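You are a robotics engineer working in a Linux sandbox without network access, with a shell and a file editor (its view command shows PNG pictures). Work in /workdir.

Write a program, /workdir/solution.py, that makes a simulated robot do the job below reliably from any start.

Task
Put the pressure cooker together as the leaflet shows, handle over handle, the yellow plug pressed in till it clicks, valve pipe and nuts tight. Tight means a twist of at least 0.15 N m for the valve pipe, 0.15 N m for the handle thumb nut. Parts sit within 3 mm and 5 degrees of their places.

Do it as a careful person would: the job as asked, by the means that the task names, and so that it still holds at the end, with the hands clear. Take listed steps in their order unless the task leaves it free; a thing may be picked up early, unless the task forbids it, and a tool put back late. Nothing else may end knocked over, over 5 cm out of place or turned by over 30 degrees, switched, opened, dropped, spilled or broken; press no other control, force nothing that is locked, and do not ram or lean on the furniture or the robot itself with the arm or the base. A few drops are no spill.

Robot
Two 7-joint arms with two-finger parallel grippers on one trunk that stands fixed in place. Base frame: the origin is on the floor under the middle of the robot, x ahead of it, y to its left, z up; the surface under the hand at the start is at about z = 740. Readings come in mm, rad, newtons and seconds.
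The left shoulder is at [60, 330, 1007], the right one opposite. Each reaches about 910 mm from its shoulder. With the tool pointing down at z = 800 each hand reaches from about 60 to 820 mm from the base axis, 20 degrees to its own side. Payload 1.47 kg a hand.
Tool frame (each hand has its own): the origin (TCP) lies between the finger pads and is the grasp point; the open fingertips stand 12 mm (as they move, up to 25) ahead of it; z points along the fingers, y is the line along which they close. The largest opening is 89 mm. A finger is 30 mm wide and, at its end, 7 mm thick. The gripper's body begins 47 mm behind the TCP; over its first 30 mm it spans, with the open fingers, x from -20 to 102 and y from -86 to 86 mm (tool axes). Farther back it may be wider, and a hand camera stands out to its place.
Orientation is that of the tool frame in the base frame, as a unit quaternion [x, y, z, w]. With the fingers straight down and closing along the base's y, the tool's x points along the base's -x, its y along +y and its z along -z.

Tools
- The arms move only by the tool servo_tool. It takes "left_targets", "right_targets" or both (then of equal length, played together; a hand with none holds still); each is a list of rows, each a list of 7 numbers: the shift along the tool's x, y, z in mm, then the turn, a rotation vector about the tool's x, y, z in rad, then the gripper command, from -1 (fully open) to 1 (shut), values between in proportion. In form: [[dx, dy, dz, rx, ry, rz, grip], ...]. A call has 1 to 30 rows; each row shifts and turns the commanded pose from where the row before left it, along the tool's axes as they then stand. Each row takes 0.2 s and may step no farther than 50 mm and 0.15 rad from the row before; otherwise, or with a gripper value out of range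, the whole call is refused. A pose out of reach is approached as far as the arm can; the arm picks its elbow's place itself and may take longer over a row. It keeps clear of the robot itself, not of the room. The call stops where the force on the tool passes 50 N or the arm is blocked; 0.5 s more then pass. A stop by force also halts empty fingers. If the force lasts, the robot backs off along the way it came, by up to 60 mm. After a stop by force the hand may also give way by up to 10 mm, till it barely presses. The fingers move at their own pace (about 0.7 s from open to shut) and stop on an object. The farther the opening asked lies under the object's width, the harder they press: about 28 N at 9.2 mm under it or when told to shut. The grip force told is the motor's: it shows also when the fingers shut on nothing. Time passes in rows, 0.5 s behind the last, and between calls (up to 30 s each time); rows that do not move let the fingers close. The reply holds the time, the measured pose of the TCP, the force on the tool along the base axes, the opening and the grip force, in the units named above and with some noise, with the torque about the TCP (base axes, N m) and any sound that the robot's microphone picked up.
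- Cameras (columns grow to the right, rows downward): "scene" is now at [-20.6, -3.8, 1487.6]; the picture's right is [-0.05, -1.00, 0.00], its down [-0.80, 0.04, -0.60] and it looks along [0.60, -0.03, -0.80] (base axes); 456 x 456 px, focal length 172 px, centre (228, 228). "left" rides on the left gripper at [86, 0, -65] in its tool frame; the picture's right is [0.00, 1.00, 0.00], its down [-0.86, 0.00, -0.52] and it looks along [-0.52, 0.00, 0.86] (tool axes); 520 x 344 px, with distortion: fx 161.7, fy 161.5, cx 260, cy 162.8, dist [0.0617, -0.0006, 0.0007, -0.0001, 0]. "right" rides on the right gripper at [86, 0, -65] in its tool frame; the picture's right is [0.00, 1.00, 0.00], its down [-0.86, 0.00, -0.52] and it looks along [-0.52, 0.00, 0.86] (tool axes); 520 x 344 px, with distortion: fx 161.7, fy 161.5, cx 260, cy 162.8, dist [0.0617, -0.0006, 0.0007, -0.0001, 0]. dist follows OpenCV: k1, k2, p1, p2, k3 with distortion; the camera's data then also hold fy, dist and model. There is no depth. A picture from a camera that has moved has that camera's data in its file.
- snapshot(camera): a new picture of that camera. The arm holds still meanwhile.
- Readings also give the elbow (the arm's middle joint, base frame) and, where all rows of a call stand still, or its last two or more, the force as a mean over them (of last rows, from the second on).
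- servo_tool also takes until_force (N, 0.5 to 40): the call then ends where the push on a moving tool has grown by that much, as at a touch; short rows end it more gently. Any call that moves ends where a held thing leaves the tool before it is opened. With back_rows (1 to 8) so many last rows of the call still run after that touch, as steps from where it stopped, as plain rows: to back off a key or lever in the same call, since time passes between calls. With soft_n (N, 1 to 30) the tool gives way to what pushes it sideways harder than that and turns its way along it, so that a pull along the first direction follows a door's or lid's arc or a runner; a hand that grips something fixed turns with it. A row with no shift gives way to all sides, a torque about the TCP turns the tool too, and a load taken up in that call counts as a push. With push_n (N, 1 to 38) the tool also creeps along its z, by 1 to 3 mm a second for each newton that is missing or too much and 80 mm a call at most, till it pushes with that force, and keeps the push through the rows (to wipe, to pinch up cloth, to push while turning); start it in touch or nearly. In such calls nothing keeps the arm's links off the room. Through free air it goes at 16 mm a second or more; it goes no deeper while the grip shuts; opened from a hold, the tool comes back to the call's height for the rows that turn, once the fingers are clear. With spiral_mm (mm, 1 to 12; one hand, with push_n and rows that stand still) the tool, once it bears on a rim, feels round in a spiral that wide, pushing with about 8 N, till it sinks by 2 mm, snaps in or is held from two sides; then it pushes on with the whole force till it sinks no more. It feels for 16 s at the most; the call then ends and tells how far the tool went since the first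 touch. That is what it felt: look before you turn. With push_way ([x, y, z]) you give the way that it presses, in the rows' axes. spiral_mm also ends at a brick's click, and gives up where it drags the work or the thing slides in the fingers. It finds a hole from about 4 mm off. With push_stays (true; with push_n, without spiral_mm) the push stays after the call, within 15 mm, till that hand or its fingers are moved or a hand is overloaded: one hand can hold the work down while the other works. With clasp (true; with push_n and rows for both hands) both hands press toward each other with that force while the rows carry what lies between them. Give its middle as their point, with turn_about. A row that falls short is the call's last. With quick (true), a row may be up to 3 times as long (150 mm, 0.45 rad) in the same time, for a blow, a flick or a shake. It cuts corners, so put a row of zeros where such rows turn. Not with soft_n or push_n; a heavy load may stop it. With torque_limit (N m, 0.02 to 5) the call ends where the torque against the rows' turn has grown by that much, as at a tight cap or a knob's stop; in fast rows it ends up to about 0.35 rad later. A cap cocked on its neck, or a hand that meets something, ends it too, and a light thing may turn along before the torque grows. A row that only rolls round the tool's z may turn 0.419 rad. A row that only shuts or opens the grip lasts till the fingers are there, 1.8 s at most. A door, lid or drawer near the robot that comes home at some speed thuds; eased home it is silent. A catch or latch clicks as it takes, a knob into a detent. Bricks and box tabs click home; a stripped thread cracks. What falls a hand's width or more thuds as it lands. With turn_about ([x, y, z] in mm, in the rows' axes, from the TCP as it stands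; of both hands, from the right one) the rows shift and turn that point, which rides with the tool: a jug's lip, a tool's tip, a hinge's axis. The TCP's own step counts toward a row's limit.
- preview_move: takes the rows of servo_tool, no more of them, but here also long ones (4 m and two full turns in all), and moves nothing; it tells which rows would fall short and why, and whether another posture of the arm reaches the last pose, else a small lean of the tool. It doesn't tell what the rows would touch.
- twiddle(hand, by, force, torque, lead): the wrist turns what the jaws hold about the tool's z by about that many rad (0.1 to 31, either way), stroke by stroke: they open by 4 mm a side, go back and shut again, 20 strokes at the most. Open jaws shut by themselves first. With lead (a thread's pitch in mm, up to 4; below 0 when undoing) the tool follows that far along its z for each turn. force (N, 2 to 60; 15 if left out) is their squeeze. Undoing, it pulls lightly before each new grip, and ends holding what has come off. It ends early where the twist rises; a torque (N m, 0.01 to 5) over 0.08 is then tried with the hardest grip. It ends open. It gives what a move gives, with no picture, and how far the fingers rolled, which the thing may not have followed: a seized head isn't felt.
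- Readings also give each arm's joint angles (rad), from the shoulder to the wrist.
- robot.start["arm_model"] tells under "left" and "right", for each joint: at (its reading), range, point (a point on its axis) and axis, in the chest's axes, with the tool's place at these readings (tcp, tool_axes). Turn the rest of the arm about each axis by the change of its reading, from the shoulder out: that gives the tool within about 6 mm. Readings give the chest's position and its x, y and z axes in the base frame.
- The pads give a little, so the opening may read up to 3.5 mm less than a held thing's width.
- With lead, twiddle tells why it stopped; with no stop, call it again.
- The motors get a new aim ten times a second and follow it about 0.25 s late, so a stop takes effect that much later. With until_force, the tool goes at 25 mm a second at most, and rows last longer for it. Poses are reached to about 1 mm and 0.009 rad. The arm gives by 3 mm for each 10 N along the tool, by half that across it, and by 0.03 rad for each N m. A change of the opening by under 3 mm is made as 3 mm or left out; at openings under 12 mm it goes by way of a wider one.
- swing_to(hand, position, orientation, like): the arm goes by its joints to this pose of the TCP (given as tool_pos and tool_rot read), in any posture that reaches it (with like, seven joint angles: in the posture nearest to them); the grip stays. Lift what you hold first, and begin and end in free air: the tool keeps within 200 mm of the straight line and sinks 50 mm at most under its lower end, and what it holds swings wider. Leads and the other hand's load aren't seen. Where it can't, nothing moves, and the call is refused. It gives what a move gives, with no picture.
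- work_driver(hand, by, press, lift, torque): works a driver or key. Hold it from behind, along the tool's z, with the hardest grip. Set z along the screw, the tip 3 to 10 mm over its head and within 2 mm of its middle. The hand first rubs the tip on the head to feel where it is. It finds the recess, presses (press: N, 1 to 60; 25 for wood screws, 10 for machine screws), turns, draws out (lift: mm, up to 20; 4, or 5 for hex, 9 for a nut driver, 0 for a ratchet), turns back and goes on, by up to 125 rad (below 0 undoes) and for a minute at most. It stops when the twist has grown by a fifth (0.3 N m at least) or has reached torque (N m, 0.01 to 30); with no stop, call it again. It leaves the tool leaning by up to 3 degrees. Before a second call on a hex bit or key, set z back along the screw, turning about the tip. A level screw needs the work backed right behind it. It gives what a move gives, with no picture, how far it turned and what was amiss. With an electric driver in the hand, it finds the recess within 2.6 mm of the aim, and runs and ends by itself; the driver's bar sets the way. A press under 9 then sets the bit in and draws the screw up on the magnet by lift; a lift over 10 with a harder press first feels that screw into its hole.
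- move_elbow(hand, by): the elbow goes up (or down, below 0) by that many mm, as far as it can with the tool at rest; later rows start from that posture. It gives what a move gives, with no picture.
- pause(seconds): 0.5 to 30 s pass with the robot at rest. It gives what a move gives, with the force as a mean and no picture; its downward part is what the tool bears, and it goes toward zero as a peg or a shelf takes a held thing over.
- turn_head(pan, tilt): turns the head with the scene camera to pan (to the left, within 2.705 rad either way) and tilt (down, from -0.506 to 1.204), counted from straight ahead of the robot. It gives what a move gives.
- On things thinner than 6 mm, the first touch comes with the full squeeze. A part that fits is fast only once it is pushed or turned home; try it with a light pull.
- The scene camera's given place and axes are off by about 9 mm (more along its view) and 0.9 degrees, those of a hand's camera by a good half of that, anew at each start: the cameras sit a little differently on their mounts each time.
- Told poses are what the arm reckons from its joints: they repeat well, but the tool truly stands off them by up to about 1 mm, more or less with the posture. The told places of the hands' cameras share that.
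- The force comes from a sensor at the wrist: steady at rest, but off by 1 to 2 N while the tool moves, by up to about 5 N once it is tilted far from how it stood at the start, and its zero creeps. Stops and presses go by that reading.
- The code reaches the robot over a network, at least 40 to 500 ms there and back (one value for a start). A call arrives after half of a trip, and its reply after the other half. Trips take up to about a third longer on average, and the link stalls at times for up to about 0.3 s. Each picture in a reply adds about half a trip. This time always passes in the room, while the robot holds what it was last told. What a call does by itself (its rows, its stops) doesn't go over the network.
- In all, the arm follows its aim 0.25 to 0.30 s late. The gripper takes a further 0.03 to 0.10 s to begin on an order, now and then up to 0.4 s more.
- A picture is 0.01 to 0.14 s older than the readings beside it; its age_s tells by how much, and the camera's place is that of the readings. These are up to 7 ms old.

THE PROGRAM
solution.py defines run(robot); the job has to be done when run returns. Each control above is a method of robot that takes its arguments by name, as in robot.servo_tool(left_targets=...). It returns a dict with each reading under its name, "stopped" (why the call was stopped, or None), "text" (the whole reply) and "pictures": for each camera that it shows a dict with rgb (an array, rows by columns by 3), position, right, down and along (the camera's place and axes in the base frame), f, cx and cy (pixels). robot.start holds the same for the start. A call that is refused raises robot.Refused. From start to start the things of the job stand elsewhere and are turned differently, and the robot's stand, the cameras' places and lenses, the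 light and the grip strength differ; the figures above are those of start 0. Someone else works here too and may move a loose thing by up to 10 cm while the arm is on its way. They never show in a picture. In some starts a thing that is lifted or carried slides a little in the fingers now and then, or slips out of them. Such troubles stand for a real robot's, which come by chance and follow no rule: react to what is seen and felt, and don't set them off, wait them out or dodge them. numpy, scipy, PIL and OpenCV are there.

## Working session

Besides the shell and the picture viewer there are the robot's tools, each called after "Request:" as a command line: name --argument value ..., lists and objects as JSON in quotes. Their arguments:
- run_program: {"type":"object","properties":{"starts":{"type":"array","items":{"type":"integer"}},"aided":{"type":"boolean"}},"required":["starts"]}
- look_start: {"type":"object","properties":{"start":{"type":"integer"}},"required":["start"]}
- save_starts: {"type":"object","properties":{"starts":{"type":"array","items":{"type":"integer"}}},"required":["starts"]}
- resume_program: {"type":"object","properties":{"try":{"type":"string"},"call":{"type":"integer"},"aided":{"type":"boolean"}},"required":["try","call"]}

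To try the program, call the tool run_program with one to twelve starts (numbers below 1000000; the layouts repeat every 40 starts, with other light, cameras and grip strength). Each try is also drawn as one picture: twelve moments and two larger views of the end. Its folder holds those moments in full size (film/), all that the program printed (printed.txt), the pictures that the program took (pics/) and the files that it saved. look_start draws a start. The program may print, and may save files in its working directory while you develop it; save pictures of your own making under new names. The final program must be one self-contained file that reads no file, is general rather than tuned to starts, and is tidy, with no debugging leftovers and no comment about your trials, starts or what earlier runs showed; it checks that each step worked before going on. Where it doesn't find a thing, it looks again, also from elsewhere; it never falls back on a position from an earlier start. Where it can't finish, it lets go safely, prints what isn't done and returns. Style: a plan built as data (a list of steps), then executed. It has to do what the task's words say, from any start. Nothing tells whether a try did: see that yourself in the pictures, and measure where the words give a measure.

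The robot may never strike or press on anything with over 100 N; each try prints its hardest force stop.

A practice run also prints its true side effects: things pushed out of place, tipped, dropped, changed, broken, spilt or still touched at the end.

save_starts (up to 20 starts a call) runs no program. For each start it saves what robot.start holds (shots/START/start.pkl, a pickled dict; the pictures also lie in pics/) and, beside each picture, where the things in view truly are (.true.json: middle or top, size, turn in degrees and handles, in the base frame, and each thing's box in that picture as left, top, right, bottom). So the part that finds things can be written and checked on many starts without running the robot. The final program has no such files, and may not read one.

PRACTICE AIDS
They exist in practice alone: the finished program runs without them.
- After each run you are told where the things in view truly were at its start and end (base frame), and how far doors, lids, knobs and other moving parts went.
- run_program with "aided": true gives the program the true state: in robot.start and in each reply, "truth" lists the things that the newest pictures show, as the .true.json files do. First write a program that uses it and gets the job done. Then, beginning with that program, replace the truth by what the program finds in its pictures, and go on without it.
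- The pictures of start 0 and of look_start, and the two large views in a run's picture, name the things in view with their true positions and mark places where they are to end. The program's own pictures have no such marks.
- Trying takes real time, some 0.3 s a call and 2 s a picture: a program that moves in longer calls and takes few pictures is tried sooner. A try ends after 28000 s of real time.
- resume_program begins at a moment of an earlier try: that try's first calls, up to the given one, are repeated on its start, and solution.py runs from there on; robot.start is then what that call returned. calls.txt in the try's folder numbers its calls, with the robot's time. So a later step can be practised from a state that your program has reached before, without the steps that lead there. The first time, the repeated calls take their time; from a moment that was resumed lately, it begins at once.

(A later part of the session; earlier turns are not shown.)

View /workdir/tmp/m.png

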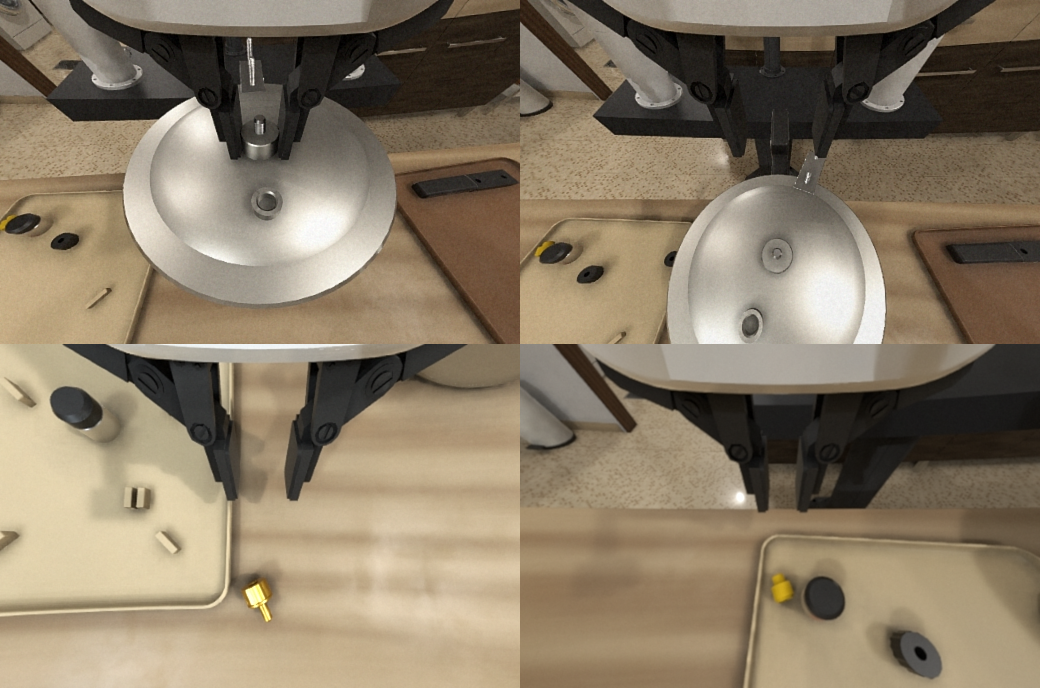

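```bash
cd /workdir && ls && wc -l src/*.py && cat build.sh lg.sh && cat src/a_head.py src/b_solids.py
```

```text
__pycache__
build.sh
dev.py
lg.sh
lib0.py
mont.py
pics
runs
shots
solution.py
src
start0
tmp
truthlib.py
vis0.py
   86 src/a_head.py
  222 src/b_solids.py
  164 src/c_view.py
   70 src/d_ring.py
   94 src/dbg.py
  138 src/e_find.py
  141 src/m_arm.py
  222 src/n_bench.py
  147 src/o_hands.py
  257 src/p_steps.py
   37 src/z_plan.py
 1578 total
#!/bin/bash
# usage: build.sh [test file]
cd /workdir; cat src/[a-z]_*.py > solution.py; if [ -n "$1" ]; then cat src/dbg.py "$1" >> solution.py; fi; python3 -m py_compile solution.py
#!/bin/bash
# lg.sh run start from to [grep -v pattern]
sed -n "/$3/,/$4/p" /workdir/runs/$(printf %03d $1)_start$2/log.txt | grep -v "${5:-^$}" | sed -e 's/stopped in row \([0-9]*\) ([a-z]* hand): the \([a-z]*\).*\(HEARD.*\)/S\1 \2 \3/; s/stopped in row \([0-9]*\) ([a-z]* hand): the \([a-z]*\).*/S\1 \2/; s/  */ /g; s/, /,/g; s/{}//; s/until_force/uf/; s/torque_limit/tl/;'"s/'//g" | cut -c1-${W:-170}
"""Assemble the pressure cooker as its leaflet shows.

Lengths are in mm, forces in N, angles in rad unless a name says otherwise.
"""
from collections import namedtuple
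from dataclasses import dataclass
from functools import lru_cache
from itertools import product

import cv2
import numpy as np
from scipy.optimize import least_squares
from scipy.spatial.transform import Rotation

# ---------------------------------------------------------------- geometry

X, Y, Z = np.eye(3)
rad = np.radians
norm = np.linalg.norm


def vec(*values):
    return np.array(values, float)


def unit(v):
    return v / np.maximum(norm(v, axis=-1, keepdims=True), 1e-9)


def turn(rotvec):
    return Rotation.from_rotvec(rotvec).as_matrix()


def rotvec(matrix):
    return Rotation.from_matrix(matrix).as_rotvec()


def wrap(angle):
    return (angle + np.pi) % (2 * np.pi) - np.pi


def heading(v):
    return float(np.arctan2(v[1], v[0]))


def toward(angle):
    return vec(np.cos(angle), np.sin(angle), 0)


class Pose:
    """A rigid placement: origin p and axes R."""

    def __init__(self, p=(0, 0, 0), R=np.eye(3)):
        self.p, self.R = np.array(p, float), np.array(R, float)

    def __matmul__(self, other):
        if isinstance(other, Pose):
            return Pose(self.p + self.R @ other.p, self.R @ other.R)
        return self.p + np.asarray(other, float) @ self.R.T

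    def inverse(self):
        return Pose(-self.R.T @ self.p, self.R.T)

    def shifted(self, by):
        return Pose(self.p + by, self.R)

    def nudged(self, by):
        """The pose moved by a shift and a rotation vector in its own axes."""
        return self @ Pose(by[:3], turn(by[3:]))

    @property
    def yaw(self):
        return heading(self.R[:, 0])

    @property
    def tilt(self):
        return float(np.arccos(np.clip(self.R[2, 2], -1, 1)))


def upright(p, yaw=0.0):
    return Pose(p, turn(Z * yaw))


def degrees(first, last, step):
    return rad(np.arange(first, last + step / 2, step))


# ---------------------------------------------------------------- solids

SKIN = 0.1


def slab(start, way, low, high):
    """The stretch of start + t * way, for t from 0 to 1, that lies between low and high."""
    way = np.where(np.abs(way) < 1e-9, 1e-9, way)
    a, b = (low + SKIN - start) / way, (high - SKIN - start) / way
    return np.maximum(np.minimum(a, b), 0), np.minimum(np.maximum(a, b), 1)


def segment(a, b):
    """Points along a straight edge, and their tangents."""
    count = int(np.clip(norm(b - a) / 1.6, 1, 24))
    share = (np.arange(count)[:, None] + 0.5) / count
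    return a + share * (b - a), np.tile(unit(b - a), (count, 1))


def circle(centre, radius):
    """Points round a level circle, and their tangents."""
    a = np.linspace(0, 2 * np.pi, int(np.clip(4 * radius, 20, 120)), endpoint=False)
    out = np.stack([np.cos(a), np.sin(a), 0 * a], 1)
    return centre + radius * out, np.cross(Z, out)


def distance(excess):
    """The signed distance to a solid, from how far points lie beyond each of its bounds."""
    return norm(np.maximum(excess, 0), axis=-1) + np.minimum(excess.max(-1), 0)


class Tube(namedtuple("Tube", "inner outer low high x", defaults=(0.0,))):
    """An upright tube or rod, with its axis at (x, 0)."""

    def hides(self, pts, eye):
        way = eye - pts
        t0, t1 = slab(pts[..., 2], way[..., 2], self.low, self.high)
        start, way = pts[..., :2] - (self.x, 0), way[..., :2]
        nearest = np.clip(-(start * way).sum(-1) / ((way * way).sum(-1) + 1e-9), t0, t1)
        r0, r1, least = (norm(start + way * t[..., None], axis=-1) for t in (t0, t1, nearest))
        return (t0 < t1) & (least < self.outer - SKIN) & (np.maximum(r0, r1) > self.inner + SKIN)

    def gap(self, pts):
        r = norm(pts[:, :2] - (self.x, 0), axis=1)
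        return distance(np.stack([np.maximum(r - self.outer, self.inner - r if self.inner else -self.outer),
                                  np.maximum(self.low - pts[:, 2], pts[:, 2] - self.high)], 1))

    def moved(self, x, z):
        return Tube(self.inner, self.outer, self.low + z, self.high + z, self.x + x)

    def edges(self, eye):
        """Its circles, and its sides as seen from eye."""
        axis = X * self.x
        found = [circle(axis + Z * z, r) for r in (self.inner, self.outer) if r for z in (self.low, self.high)]
        gap = norm((eye - axis)[:2])
        if gap > 1.2 * self.outer:
            for side in (-1, 1):
                foot = axis + self.outer * toward(heading(eye - axis) + side * np.arccos(self.outer / gap))
                found.append(segment(foot + Z * self.low, foot + Z * self.high))
        return found


class Box(namedtuple("Box", "x0 x1 y0 y1 low high")):
    def hides(self, pts, eye):
        t0, t1 = slab(pts, eye - pts, np.array(self[::2]), np.array(self[1::2]))
        return t0.max(-1) < t1.min(-1)

    def gap(self, pts):
        return distance(np.maximum(np.array(self[::2]) - pts, pts - np.array(self[1::2])))

    def moved(self, x, z):
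        return Box(*(np.array(self) + (x, x, 0, 0, z, z)))

    def edges(self, eye):
        xs, ys, zs = self[:2], self[2:4], self[4:]
        return ([segment(vec(xs[0], y, z), vec(xs[1], y, z)) for y in ys for z in zs]
                + [segment(vec(x, ys[0], z), vec(x, ys[1], z)) for x in xs for z in zs]
                + [segment(vec(x, y, zs[0]), vec(x, y, zs[1])) for x in xs for y in ys])


def hidden(solids, pose, pts, eye):
    """Which of the points the solids at pose hide from eye."""
    back = pose.inverse()
    pts, eye = back @ pts, back @ eye
    return np.any([solid.hides(pts, eye) for solid in solids], 0)


@lru_cache(maxsize=256)
def wireframe(solids):
    return np.concatenate([pts for solid in solids for pts, _ in solid.edges(vec(1000, 0, 0))])


def separation(solids, pose, others, other_pose, far=40.0):
    """The distance between two groups of solids, up to far; below zero where they overlap."""
    least, there = far, pose.inverse() @ other_pose
    for these, those, placed in ((solids, others, there), (others, solids, there.inverse())):
        pts, bounds = placed @ wireframe(those), wireframe(these)
        pts = pts[((pts > bounds.min(0) - far) & (pts < bounds.max(0) + far)).all(1)]
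        if len(pts):
            least = min(least, *(solid.gap(pts).min() for solid in these))
    return float(least)


# ---------------------------------------------------------------- the robot's hand

FULL_OPENING = 88.8
FINGER = 15.0  # half a finger's width
CAMERA_AXES = turn([-0.4260, -0.4259, 1.5285])
CAMERAS = {"left": Pose((86.1, 0.7, -65.5), CAMERA_AXES), "right": Pose((87.0, -0.85, -65.7), CAMERA_AXES)}
CAMERA_AND_WRIST = (Box(25, 102, -25, 25, -110, -47), Box(-45, 50, -55, 55, -260, -105))


def tip_length(opening):
    """How far the fingertips stand ahead of the TCP at this opening."""
    return float(np.interp(opening, [0, 11, 22, 36, 53, 71, 89], [24.5, 25.0, 24.9, 24.2, 22.1, 18.1, 12.0]))


def hand_solids(opening, margin=0.0):
    """Boxes round the fingers and the gripper's body, in the tool frame."""
    half, tip, wide = round(opening) / 2, tip_length(round(opening)), FINGER + margin
    boxes = [Box(-22, 30, -86, 86, -105, -47 + margin)]
    for side in (-1, 1):
        boxes += [Box(-wide, wide, *sorted((side * (half + 0.5), side * (half + 8 + margin))), -50, tip),
                  Box(-wide - 3, wide + 5, *sorted((side * (half + 2), side * (half + 45))), -50, tip - 33)]
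    return tuple(boxes)


# ---------------------------------------------------------------- the things
# Each has its origin under its middle. Pot, lid and handle have theirs on the
# cooker's axis, with x along the handles.

TABLE = 740.0
TRAY_FLOOR, TRAY_RIM, STAND = 4.0, 12.0, 8.0
FLANGE, LIP, LID_SEAT = 117.0, 123.0, 113.3
BOSS_TOP, STEM_TOP = 35.6, 47.0
SOCKET_X, SOCKET_TOP = -50.0, 29.3
BRACKET_TOP, STUD_TOP, STUDS_X = 17.0, 42.0, (94.0, 136.0)
TAB_TOP = 12.0
WASHER_STAND = vec(75, 35, 0)


def yellow(rgb, table):
    return rgb[..., 1] - rgb[..., 2] > 0.33 * (rgb[..., 1] + rgb[..., 2]) + 4


def blue(rgb, table):
    return rgb[..., 2] - rgb[..., 0] > 0.14 * (rgb[..., 2] + rgb[..., 0]) + 8


def black(rgb, table):
    red, _, blue_share = np.moveaxis(rgb / table, -1, 0)
    return (red < 0.52) & (blue_share > red * np.interp(red, (0.3, 0.42), (0.8, 1.06))) & (blue_share < 0.95) & ~blue(rgb, table)


@dataclass(frozen=True, eq=False)
class Kind:
    """A kind of thing. It has this tint, but for its first few solids, which are bare metal.

    Small round parts are held with the fingertips at the height hold.
    """
    name: str
    solids: tuple
    tint: object = None
    hold: float = 0.0
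    bare: int = 0

    @property
    def body(self):
        """The thickest of its solids."""
        return max(self.solids, key=lambda solid: solid.outer)

    @property
    def width(self):
        return 2 * self.body.outer

    @property
    def height(self):
        return max(solid.high for solid in self.solids)


def tray_rims(half):
    return (Box(-150, 150, -half, 3 - half, TRAY_FLOOR, TRAY_RIM), Box(-150, 150, half - 3, half, TRAY_FLOOR, TRAY_RIM),
            Box(-165, -162, -100, 100, TRAY_FLOOR, TRAY_RIM), Box(162, 165, -100, 100, TRAY_FLOOR, TRAY_RIM))


TRAYS = Kind("tray of the gasket", tray_rims(115)), Kind("tray of the lid", tray_rims(120))
RESTS = Kind("rests", (Box(66, 84, 26, 44, 0, TRAY_FLOOR + STAND),
                       *(Box(x - 10, x + 10, y - 10, y + 10, 0, 20) for x in (-13, 113) for y in (-63, 63))))
POT = Kind("pot", (Tube(80, 83.3, 0, LIP), Tube(83.3, 94.3, FLANGE - 3, FLANGE),
                   Box(83, 150, -12, 12, 98, 111), Box(150, 234, -13.7, 13.7, 98, 129.5)))
GASKET = Kind("gasket", (Tube(85.7, 93.4, 0, 8),))
LID = Kind("lid", (Tube(0, 99.2, 0, 13.5), Tube(0, 96.5, 13.5, 16.5), Tube(0, 14, 22, BOSS_TOP),
                   Tube(0, 3.9, BOSS_TOP, STEM_TOP - 1), Tube(5.6, 8.6, 20, SOCKET_TOP, SOCKET_X),
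                   Box(80.3, 145.9, -13, 13, 14.5, BRACKET_TOP),
                   *(Tube(0, 2.8, BRACKET_TOP, STUD_TOP - 0.5, x) for x in STUDS_X)))
HANDLE = Kind("handle", (Box(82.3, 150, -13.8, 13.8, 0, TAB_TOP), Box(150, 234, -13, 13, 0, 17),
                         *(Tube(3.55, 3.6, TAB_TOP - 0.01, TAB_TOP, x) for x in STUDS_X)), black)
PLUG = Kind("plug", (Tube(0, 4.7, 0, 8), Tube(0, 7.9, 8, 19.5)), yellow, 10.0)
WASHER = Kind("washer", (Tube(4.3, 10.9, 0, 3),), blue, -0.5)
PIPE = Kind("valve pipe", (Tube(0, 10.9, 0, 13.7), Tube(0, 3.3, 13.7, 29.3)), yellow, 4.0)
WEIGHT = Kind("weight", (Tube(0, 13.9, 0, 16), Tube(0, 13.8, 16, 24.5)), black, 10.0, bare=1)
NUT = Kind("nut", (Tube(0, 6.8, 0, 5), Tube(3, 10.5, 5, 16)), black, 8.0)
SMALL = (PLUG, WASHER, PIPE, WEIGHT, NUT)


@dataclass(eq=False)
class Thing:
    """A thing at a pose, with the solids of what has been mounted on it."""
    kind: Kind
    pose: Pose
    mounted: tuple = ()
    inspected: bool = False

    @property
    def solids(self):
        return self.kind.solids + self.mounted

    @property
    def middle(self):
        pts = wireframe(self.kind.solids)
        return self.pose @ ((pts.min(0) + pts.max(0)) / 2)
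```

```bash
cd /workdir && cat src/c_view.py src/d_ring.py
```

```text
# ---------------------------------------------------------------- pictures

def sample(image, uv, how=cv2.INTER_LINEAR):
    """The image's values at the pixel places uv, of any shape; zero outside."""
    flat = np.nan_to_num(uv, nan=-99).astype(np.float32).reshape(-1, 2)
    count = len(flat)
    flat = np.concatenate([flat, np.zeros((-count % 1024, 2), np.float32)]).reshape(-1, 1024, 2)
    got = cv2.remap(image, flat, None, how)
    return got.reshape(-1, *image.shape[2:])[:count].reshape(*uv.shape[:-1], *image.shape[2:])


class View:
    """One picture with its camera. mount corrects the told pose of the camera."""

    def __init__(self, picture, mount=np.zeros(6), side=None, opening=FULL_OPENING):
        axes = np.stack([picture[key] for key in ("right", "down", "along")], 1)
        self.told = Pose(picture["position"], Rotation.from_matrix(axes).as_matrix())
        self.camera = self.told.nudged(mount)
        self.focal = vec(picture["f"], picture.get("fy", picture["f"]))
        self.centre = vec(picture["cx"], picture["cy"]) - 0.5
        self.dist = picture.get("dist", np.zeros(5))
        self.rgb = picture["rgb"].astype(np.float32)
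        self.grounds = {}
        self.tool = self.told @ CAMERAS[side].inverse() if side else None
        self.covers = [(hand_solids(opening, 2.0), self.tool)] if side else []

    def shows(self, pts, covers=()):
        """Which points lie in the picture, with neither the hand nor one of the covers before them."""
        uv = np.nan_to_num(self.project(pts), nan=-1)
        seen = ((uv > 3) & (uv < np.array(self.rgb.shape[1::-1]) - 4)).all(-1)
        for solids, pose in (*self.covers, *covers):
            seen &= ~hidden(solids, pose, pts, self.camera.p)
        return seen

    def project(self, pts, camera=None):
        local = (camera or self.camera).inverse() @ pts
        depth = np.where(local[..., 2] > 5, local[..., 2], np.nan)
        x, y = local[..., 0] / depth, local[..., 1] / depth
        k1, k2, p1, p2, k3 = self.dist
        r2 = np.minimum(x * x + y * y, 8)
        k = 1 + r2 * (k1 + r2 * (k2 + r2 * k3))
        bent = np.stack([x * k + 2 * p1 * x * y + p2 * (r2 + 2 * x * x),
                         y * k + 2 * p2 * x * y + p1 * (r2 + 2 * y * y)], -1)
        return bent * self.focal + self.centre

    def outline(self, solids, pose, covers=()):
        """The edges of the solids at pose that show here: points and tangents in their own frame."""
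        eye = pose.inverse() @ self.camera.p
        pts, tangents = map(np.concatenate, zip(*[edge for solid in solids for edge in solid.edges(eye)]))
        seen = self.shows(pose @ pts, [(solids, pose), *covers])
        return pts[seen], tangents[seen]

    def normals(self, pose, pts, tangents, camera=None):
        uv = self.project(pose @ pts, camera)
        along = unit(self.project(pose @ (pts + 0.2 * tangents), camera) - uv)
        return uv, along[:, ::-1] * (1, -1)

    def snap(self, uv, normals, reach):
        """The clearest edge along each normal within reach pixels: its offset and its strength."""
        offsets = np.arange(-reach - 0.5, reach + 0.51, 0.25)
        across = uv[:, None] + normals[:, None] * offsets[:, None]
        side = normals[:, None, ::-1] * (0.7, -0.7)
        profile = sum(sample(self.rgb, across + k * side, cv2.INTER_CUBIC) for k in (-1, 0, 1)) / 3
        slope = norm(profile[:, 4:] - profile[:, :-4], axis=-1)
        offsets = offsets[2:-2]
        peaks = (slope[:, 1:-1] >= slope[:, :-2]) & (slope[:, 1:-1] > slope[:, 2:])
        merit = peaks * np.sqrt(slope[:, 1:-1]) * np.exp(-0.5 * (offsets[1:-1] / reach) ** 2)
        best, rows = merit.argmax(1) + 1, np.arange(len(uv))
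        a, b, c = (slope[rows, best + k] for k in (-1, 0, 1))
        fine = np.clip(0.5 * (a - c) / np.minimum(a - 2 * b + c, -1e-6), -0.5, 0.5)
        return offsets[best] + 0.25 * fine, b * peaks.any(1)

    def rays(self, uv):
        """Unit rays through the pixel places, in the camera's axes."""
        bent = (uv - self.centre) / self.focal
        flat = cv2.undistortPointsIter(bent.reshape(-1, 1, 2).astype(float), np.eye(3), np.asarray(self.dist, float), None, None,
                                       (cv2.TERM_CRITERIA_COUNT, 30, 0)).reshape(-1, 2)
        return unit(np.c_[flat, np.ones(len(flat))])

    def on_level(self, uv, z):
        """Where the rays through the pixel places meet the height z."""
        rays = self.rays(uv) @ self.camera.R.T
        return self.camera.p + rays * ((z - self.camera.p[2]) / np.minimum(rays[:, 2:], -1e-3))

    def ground(self, z):
        """For each pixel, where its ray meets the height z."""
        if z not in self.grounds:
            shape = self.rgb.shape
            self.grounds[z] = self.on_level(np.indices(shape[:2])[::-1].reshape(2, -1).T, z).reshape(shape)
        return self.grounds[z]

    def clarity(self, uv, normals):
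        """From 0 to 1: how clearly an edge with this normal runs through each pixel place."""
        if not hasattr(self, "tensor"):
            smooth = cv2.GaussianBlur(self.rgb, (0, 0), 0.7)
            gx, gy = (cv2.Sobel(smooth, -1, *axis, scale=1 / 8) for axis in ((1, 0), (0, 1)))
            self.tensor = np.stack([(gx * gx).sum(2), (gx * gy).sum(2), (gy * gy).sum(2)], -1)
        xx, xy, yy = np.moveaxis(sample(self.tensor, uv), -1, 0)
        nx, ny = normals[..., 0], normals[..., 1]
        across = np.maximum(xx * nx * nx + 2 * xy * nx * ny + yy * ny * ny, 0)
        slope = np.maximum(np.sqrt(across) - 1.2 * np.sqrt(np.maximum(xx + yy - across, 0)), 0)
        return slope / (slope + 12)


def search(view, solids, poses, span, step, covers=(), count=400):
    """Of the poses, each shifted level by up to span, the one whose edges show best; and how well."""
    ticks = np.arange(-span, span + step / 2, step)
    shifts = np.stack([*np.meshgrid(ticks, ticks), np.zeros((len(ticks),) * 2)], -1).reshape(-1, 3)
    best = (0.0, poses[0])
    for pose in poses:
        pts, tangents = view.outline(solids, pose, covers)
        if len(pts) >= 10:
            weight = len(pts) / (len(pts) + 0.08 * len(wireframe(solids)))
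            pts, tangents = (values[::1 + len(values) // count] for values in (pts, tangents))
            normals = view.normals(pose, pts, tangents)[1]
            scores = weight * view.clarity(view.project((pose @ pts) + shifts[:, None]), normals).mean(1)
            if scores.max() > best[0]:
                best = (float(scores.max()), pose.shifted(shifts[scores.argmax()]))
    return best[::-1]


LEVEL = vec(5, 5, 0, 0, 0, 0)
LEVEL_TURNED = vec(5, 5, 0, 0, 0, 0.2)
LOOSE = vec(5, 5, 3, 0.05, 0.05, 0.2)


def fit(views, solids, pose, freedom, reaches=(2.5, 1.8, 1.3), covers=(), axes=np.eye(3), pivot=np.zeros(3)):
    """Move the solids onto their edges in the views.

    freedom is how far they may shift along and turn about the axes, round pivot.
    Returns the pose and the share of the edge points that found an edge.
    """
    free, start, amounts, share = freedom > 0, pose, np.zeros(np.count_nonzero(freedom)), 0.0
    frame = Pose(start @ pivot, axes)

    def placed(values):
        change = np.zeros(6)
        change[free] = values * freedom[free]
        return frame.nudged(change) @ frame.inverse() @ start

    for reach in reaches:
        matches = []
        for view in views:
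            pts, tangents = view.outline(solids, pose, covers)
            if len(pts):
                uv, normals = view.normals(pose, pts, tangents)
                offsets, strength = view.snap(uv, normals, reach)
                matches.append((view, pts, uv + normals * offsets[:, None], normals, strength))
        if sum(len(match[1]) for match in matches) < 10:
            return pose, 0.0
        strength = np.concatenate([match[4] for match in matches])

        def gaps(values):
            at = placed(values)
            return np.nan_to_num(np.concatenate([((view.project(at @ pts) - goal) * normals).sum(1)
                                                 for view, pts, goal, normals, _ in matches]))

        amounts = least_squares(lambda values: np.r_[gaps(values) * strength / (strength + 15), 0.3 * values],
                                amounts, loss="cauchy", f_scale=reach / 5, diff_step=1e-4, max_nfev=15).x
        pose = placed(amounts)
        share = float(np.mean((np.abs(gaps(amounts)) < 0.8) & (strength > 6)))
    return pose, share


# ---------------------------------------------------------------- the gasket as a gauge

def redness(rgb):
    r, g, b = np.moveaxis(rgb, -1, 0)
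    return (r - g - np.maximum(g - b, 0)) / (r + 12)


def ring_rim(view, guess):
    """Rays, in the camera's axes, through the outer rim of the red ring that lies near guess."""
    red = (redness(cv2.GaussianBlur(view.rgb, (0, 0), 0.7)) > 0.2).astype(np.uint8)
    contours = [c[::2, 0] for c in cv2.findContours(red, cv2.RETR_LIST, cv2.CHAIN_APPROX_NONE)[0] if len(c) > 40]
    if not contours:
        return np.zeros((0, 3))
    uv = np.concatenate(contours).astype(float)
    soft = cv2.GaussianBlur(red.astype(np.float32), (0, 0), 1.2)
    normals = -unit(np.stack([sample(cv2.Sobel(soft, -1, *axis), uv) for axis in ((1, 0), (0, 1))], 1))
    offsets, strength = view.snap(uv + 0.7 * normals, normals, 1.5)
    uv += (offsets[:, None] + 0.7) * normals
    here, beyond = (view.on_level(uv + k * normals, guess[2] + 6) for k in (0, 1))
    radial = (here - guess) * (1, 1, 0)
    good = ((np.abs(norm(radial, axis=1) - 93) < 22) & ((unit(beyond - here) * unit(radial)).sum(1) > 0.3)
            & (strength > 8) & view.shows(here) & view.shows(here + 6 * unit(radial)))
    return view.rays(uv[good])


def rim_gaps(camera, rays, ring):
    """By how many pixels each ray misses the outer rim of the gasket at pose ring."""
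    corner, local = 2.0, ring.inverse() @ camera
    ways = rays @ local.R.T
    sink = np.minimum(ways[:, 2:], -0.02)
    low, high = (norm((local.p + ways * (z - local.p[2]) / sink)[:, :2], axis=1) for z in (corner, 8 - corner))
    gap = (np.minimum(low, high) - (93.55 - corner)) / np.hypot(1, (high - low) / (8 - 2 * corner)) - corner
    return gap * 160 * sink[:, 0] / (4 - local.p[2])


def solve_mount(views, guess):
    """The camera's true seat on the hand, from views of the gasket lying near guess.

    Returns the correction, the gasket's place, and the worst view's misfit in pixels.
    """
    rims = [ring_rim(view, guess) for view in views]
    if min(map(len, rims)) < 30:
        return np.zeros(6), guess, np.inf
    scale = vec(5, 5, 5, 0.01, 0.01, 0.01, 50, 50, 0.2)

    def gaps(x):
        ring = Pose(vec(x[6], x[7], 0) + guess)
        return [rim_gaps(view.told.nudged(x[:6]), rim, ring) + x[8] for view, rim in zip(views, rims)]

    x = np.zeros(9)
    for width in (3, 0.3):
        x = least_squares(lambda x: np.concatenate([*gaps(x), 0.3 * x / scale]), x,
                          loss="cauchy", f_scale=width, x_scale=scale).x
    return x[:6], guess + vec(x[6], x[7], 0), max(float(np.median(np.abs(gap))) for gap in gaps(x))


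def fit_ring(view, guess, tilting=False):
    """The gasket's pose near the pose guess, and its misfit in pixels."""
    rim = ring_rim(view, guess.p)
    if len(rim) < 30:
        return guess, np.inf
    freedom = vec(20, 20, 10, 0.2, 0.2, 0) if tilting else vec(20, 20, 0, 0, 0, 0)
    x = np.zeros(6)
    for width in (3, 0.3):
        x = least_squares(lambda x: np.r_[rim_gaps(view.camera, rim, guess.nudged(x * freedom)), 0.2 * x], x,
                          loss="cauchy", f_scale=width).x
    pose = guess.nudged(x * freedom)
    return pose, float(np.median(np.abs(rim_gaps(view.camera, rim, pose))))
```

```bash
cd /workdir && cat src/e_find.py src/m_arm.py
```

```text
# ---------------------------------------------------------------- finding things in pictures

WORK_AREA = vec(340, -640), vec(930, 680)


def in_work_area(pts):
    return ((pts[..., :2] > WORK_AREA[0]) & (pts[..., :2] < WORK_AREA[1])).all(-1)


def tinted(view, tint):
    """Which pixels have this tint."""
    on_table = in_work_area(view.ground(TABLE + 8))
    return tint(cv2.GaussianBlur(view.rgb, (0, 0), 0.7), np.median(view.rgb[on_table | ~on_table.any()], 0))


def silhouette(view, kind, pose):
    """The pixel places that the tinted solids of a part at pose would cover."""
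    solids = kind.solids[kind.bare:]
    uv = view.project(pose @ wireframe(solids))
    low = np.maximum(np.nan_to_num(uv).min(0), 0).astype(int)
    high = np.minimum(np.nan_to_num(uv).max(0) + 2, view.rgb.shape[1::-1]).astype(int)
    uv = np.argwhere(np.ones(np.maximum(high - low, 1))) + low
    return uv[hidden(solids, pose, view.camera @ (view.rays(uv) * 1000), view.camera.p)]


def coverage(view, kind, pose):
    """The share of the part's silhouette at pose that has its tint."""
    uv = silhouette(view, kind, pose)
    return float(sample(tinted(view, kind.tint).astype(np.float32), uv).sum() / max(len(uv), 1))


def blobs(view, tint, areas, covers=()):
    """The pixel places of each patch of this tint that shows whole and would cover such an area of the table."""
    ground = view.ground(TABLE + 8)
    on_table = in_work_area(ground)
    mask = cv2.morphologyEx(tinted(view, tint).astype(np.uint8), cv2.MORPH_CLOSE, np.ones((3, 3)))
    count, labels = cv2.connectedComponents(mask)
    footprint = np.abs(np.cross(*np.gradient(ground, axis=(0, 1)))[..., 2])
    sizes = np.bincount(labels.ravel(), footprint.ravel())
    patches = [labels == k for k in range(1, count) if areas[0] < sizes[k] < areas[1]]
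    return [np.argwhere(patch)[:, ::-1] for patch in patches
            if on_table[patch].all() and view.shows(ground[patch], covers).mean() > 0.97]


def attitudes(kind):
    """The ways a small part can rest over the origin: standing, on its head, or on its side."""
    ways = [Pose()]
    if kind.height > kind.body.outer:
        ways.append(Pose(Z * kind.height, turn(X * np.pi)))
        side = Pose((-kind.height / 2, 0, kind.body.outer), turn(Y * np.pi / 2))
        ways += [upright(np.zeros(3), yaw) @ side for yaw in degrees(0, 345, 15)]
    return ways


def match_shape(view, blob, floor, kind):
    """The attitude in which the part covers the blob best: how well, from 0 to 1, and its pose."""
    centre = view.on_level(blob.mean(0)[None], floor + kind.height / 2)[0]
    margin = int(2200 / (view.camera.p[2] - floor))
    low, high = blob.min(0) - margin, blob.max(0) + margin + 1
    seen = np.zeros(high - low, bool)
    seen[tuple((blob - low).T)] = True
    far = view.on_level(np.argwhere(seen | True) + low, floor - 1)
    seen, best = seen.ravel(), (0.0, None)
    for rank, attitude in enumerate(attitudes(kind)):
        pose = attitude.shifted((centre[0], centre[1], floor))
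        drawn = hidden(kind.solids[kind.bare:], pose, far, view.camera.p)
        if drawn.any():
            pose = pose.shifted(0.92 * (far[seen].mean(0) - far[drawn].mean(0)))
            drawn = hidden(kind.solids[kind.bare:], pose, far, view.camera.p)
            overlap = (drawn & seen).sum() / (drawn | seen).sum() - 0.04 * (rank > 0) - 0.1 * (rank == 1)
            best = max(best, (overlap, pose), key=lambda match: match[0])
    return best


def small_parts(view, floor_at, covers, within):
    """The small parts that lie within this distance of the camera's foot."""
    found = []
    for tint in (yellow, blue, black):
        for blob in blobs(view, tint, (110, 1500), covers):
            p = view.on_level(blob.mean(0)[None], TABLE + 12)[0]
            if norm((p - view.camera.p)[:2]) < within:
                overlap, pose, kind = max(((*match_shape(view, blob, floor_at(p), kind), kind)
                                           for kind in SMALL if kind.tint is tint), key=lambda match: match[0])
                if overlap > 0.55:
                    found.append(Thing(kind, pose))
    return found


def spot_gasket(view, z):
    """Where most red pixels lie on a circle of the gasket's size, and the share of it that they cover."""
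    ground = view.ground(z + 6)
    red = ground[in_work_area(ground) & (redness(view.rgb) > 0.25)][:, :2]
    if len(red) < 50:
        return None, 0.0
    rim = circle(np.zeros(3), 89.5)[0][:, :2]
    centres = (red[::1 + len(red) // 400, None] + rim).reshape(-1, 2)
    votes, xs, ys = np.histogram2d(*centres.T, [np.arange(a, b, 4) for a, b in zip(*WORK_AREA)])
    i, j = np.unravel_index(cv2.GaussianBlur(votes, (0, 0), 1).argmax(), votes.shape)
    centre = vec(xs[i] + 2, ys[j] + 2, z)
    return Pose(centre), float(np.mean(norm(rim[:, None] + centre[:2] - red, axis=-1).min(1) < 6))


def spot_round(view, kind, z, covers=()):
    """The pose of the pot or lid whose rim and handle show best, and how well."""
    rim, handle = kind.solids[:2], tuple(solid for solid in kind.solids if isinstance(solid, Box))
    places = [Pose((x, y, z)) for x in np.arange(480, 861, 95.0) for y in np.arange(-240, 561, 100.0)]
    pose, score = search(view, rim, places, 50, 3, covers, 60)
    pose = search(view, rim, [pose], 4, 1, covers)[0]
    turned = [upright(pose.p, yaw) for yaw in degrees(0, 358, 2)]
    return search(view, handle, turned, 0, 1, [(rim, pose), *covers])[0], score


def spot_handle(view, floor_at, covers=()):
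    """The pose of the long black bar, with its holes where they show, and how well it fits."""
    best = (None, 0.0)
    for blob in blobs(view, black, (2500, 8000), covers):
        pts = view.on_level(blob.astype(float), floor_at(view.on_level(blob.mean(0)[None], TABLE + 12)[0]) + 12)
        along = np.linalg.svd(pts - pts.mean(0), full_matrices=False)[2][0]
        ends = np.percentile((pts - pts.mean(0)) @ along, (0.5, 99.5))
        middle = pts.mean(0) + along * ends.mean() - Z * 12
        ways = []
        for way in (along, -along):
            pose = search(view, HANDLE.solids, [upright(middle - 158 * way, heading(way))], 5, 1, covers)[0]
            pose, share = fit([view], HANDLE.solids, pose, LEVEL_TURNED, covers=covers, pivot=X * 158)
            holes, plain = (sample(view.rgb, view.project(pose @ np.array([(x, 0, TAB_TOP - 1) for x in xs])))
                            for xs in (STUDS_X, (108, 122)))
            ways.append((norm(holes - plain, axis=1).sum(), pose, share))
        if abs(np.ptp(ends) - 152) < 25:
            best = max(best, max(ways, key=lambda way: way[0])[1:], key=lambda found: found[1])
    return best


def spot_tray(view, kind, near, covers):
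    """The pose of the tray that lies round near."""
    poses = [upright((near[0] - 45, near[1], TABLE), yaw) for yaw in degrees(-24, 24, 2)]
    return fit([view], kind.solids, search(view, kind.solids, poses, 100, 4, covers, 70)[0], LEVEL_TURNED, covers=covers)[0]

# ---------------------------------------------------------------- arms

DOWN = np.diag([-1.0, 1.0, -1.0])
STIFFNESS = 1.5
SHOULDERS = {"left": vec(60, 330, 1007), "right": vec(60, -330, 1007)}


class Trouble(Exception):
    """A step did not go as it should."""


def pointing_down(yaw, lean=0.0):
    """Tool axes with the camera looking toward yaw, and the fingers down but swung by lean to the camera's side."""
    return turn(Z * yaw) @ DOWN @ turn(Y * lean)


def camera_at(eye, yaw, lean=0.0):
    """The tool pose that puts the camera at eye."""
    axes = pointing_down(yaw, lean)
    return Pose(eye - axes @ CAMERAS["right"].p, axes)


class Arm:
    """One arm: its readings, the pose last commanded, and moves in base coordinates."""

    def __init__(self, robot, readings, side):
        self.robot, self.readings, self.side = robot, readings, side
        self.shoulder = SHOULDERS[side]
        self.aim, self.grip = self.tool, -1.0
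        self.mount = np.zeros(6)

    def read(self, name):
        return np.array(self.readings[f"{self.side}_{name}"], float)

    @property
    def tool(self):
        return Pose(self.read("tool_pos"), Rotation.from_quat(self.read("tool_rot")).as_matrix())

    @property
    def opening(self):
        return float(self.read("gripper_width"))

    def call(self, name, **options):
        reply = getattr(self.robot, name)(**options)
        self.readings.update(reply)
        return reply

    def bearing(self, p):
        return heading(p - self.shoulder)

    def roll(self, pose):
        """The last joint's angle at this pose, from the middle of its range, with the elbow up."""
        return wrap(self.bearing(pose.p) - heading(pose.R[:, 1]) - np.pi / 2)

    def slack(self, pose):
        """How far the arm is from being stretched out at this pose."""
        axis = pose.R[:, 2]
        wrist = pose.p - 247 * axis - self.shoulder
        return 648 - norm(wrist - 76 * unit(wrist - axis * (wrist @ axis)))

    def way_to(self, goal, step, angle=0.14):
        """Poses along the straight way to goal, rolling the way that the last joint allows."""
        start = self.aim
        normal = np.cross(start.R[:, 2], goal.R[:, 2])
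        swing = unit(normal) * np.arctan2(norm(normal), start.R[:, 2] @ goal.R[:, 2])
        twist = heading((start.R.T @ turn(-swing) @ goal.R)[:, 0])
        joint = self.read("joint angles")[6] * (1 if self.side == "right" else -1)
        wanted = self.roll(goal) - joint - wrap(self.bearing(goal.p) - self.bearing(start.p))
        twist = wanted + wrap(twist - wanted)
        count = int(np.ceil(max(norm(goal.p - start.p) / step, np.hypot(norm(swing), twist) / angle, 1)))
        return [Pose(start.p + s * (goal.p - start.p), turn(s * swing) @ start.R @ turn(Z * s * twist))
                for s in np.arange(1, count + 1) / count]

    def follow(self, poses, **options):
        """Go through the poses, one row each. Returns the last reply."""
        for first in range(0, len(poses), 30):
            rows = []
            for pose in poses[first:first + 30]:
                change, self.aim = self.aim.inverse() @ pose, pose
                rows.append([float(v) for v in (*change.p, *rotvec(change.R), self.grip)])
            reply = self.call("servo_tool", **{f"{self.side}_targets": rows}, **options)
            if reply["stopped"] or options or norm(self.tool.p - self.aim.p) > 4:
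                self.aim = self.tool
            else:
                off = self.aim.inverse() @ self.tool
                self.aim = self.aim.nudged(0.25 * np.r_[off.p, rotvec(off.R)])
            if reply["stopped"]:
                break
        return reply

    def move(self, *goals, step=45.0):
        """Go through free air by way of the goals."""
        start, poses = self.aim, []
        for goal in goals:
            poses += self.way_to(goal, step)
            self.aim = goal
        self.aim = start
        reply = self.follow(poses)
        if reply["stopped"] or norm(self.tool.p - goals[-1].p) > 6:
            raise Trouble(f"the {self.side} arm did not get through: {reply['stopped'] or 'it fell short'}")

    def set_opening(self, opening):
        self.grip = float(np.clip(1 - 2 * opening / FULL_OPENING, -1, 1))
        return self.follow([self.aim])

    def settle(self, goal, within=0.4):
        """Go to goal, and correct a few times for what the arm stays off it sideways."""
        self.move(goal)
        for _ in range(4):
            off = (goal.p - self.tool.p) * (1, 1, 0)
            if norm(off) < within:
                break
            self.follow([self.aim.shifted(0.8 * off)])

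    def touch(self, way, force, step=1.5):
        """Go along way till the push has grown by force. Tells whether it has."""
        reply = self.follow(self.way_to(self.aim.shifted(way), step), until_force=force)
        return bool(reply["stopped"])

    def ease(self):
        """Take off the push that a pressing call has left."""
        for _ in range(4):
            push = self.read("force")[2]
            if push < 1.5:
                break
            self.follow([self.aim.shifted(Z * push / STIFFNESS)])
        self.aim = self.tool

    def twist(self):
        """The torque on the tool about the vertical, as a mean of a few readings."""
        torques = []
        for _ in range(3):
            self.call("pause", seconds=0.5)
            torques.append(self.read("wrist_torque")[2])
        return float(np.mean(torques))

    def look(self):
        picture = self.robot.snapshot(camera=self.side)["pictures"][self.side]
        return View(picture, self.mount, self.side, self.opening)
```

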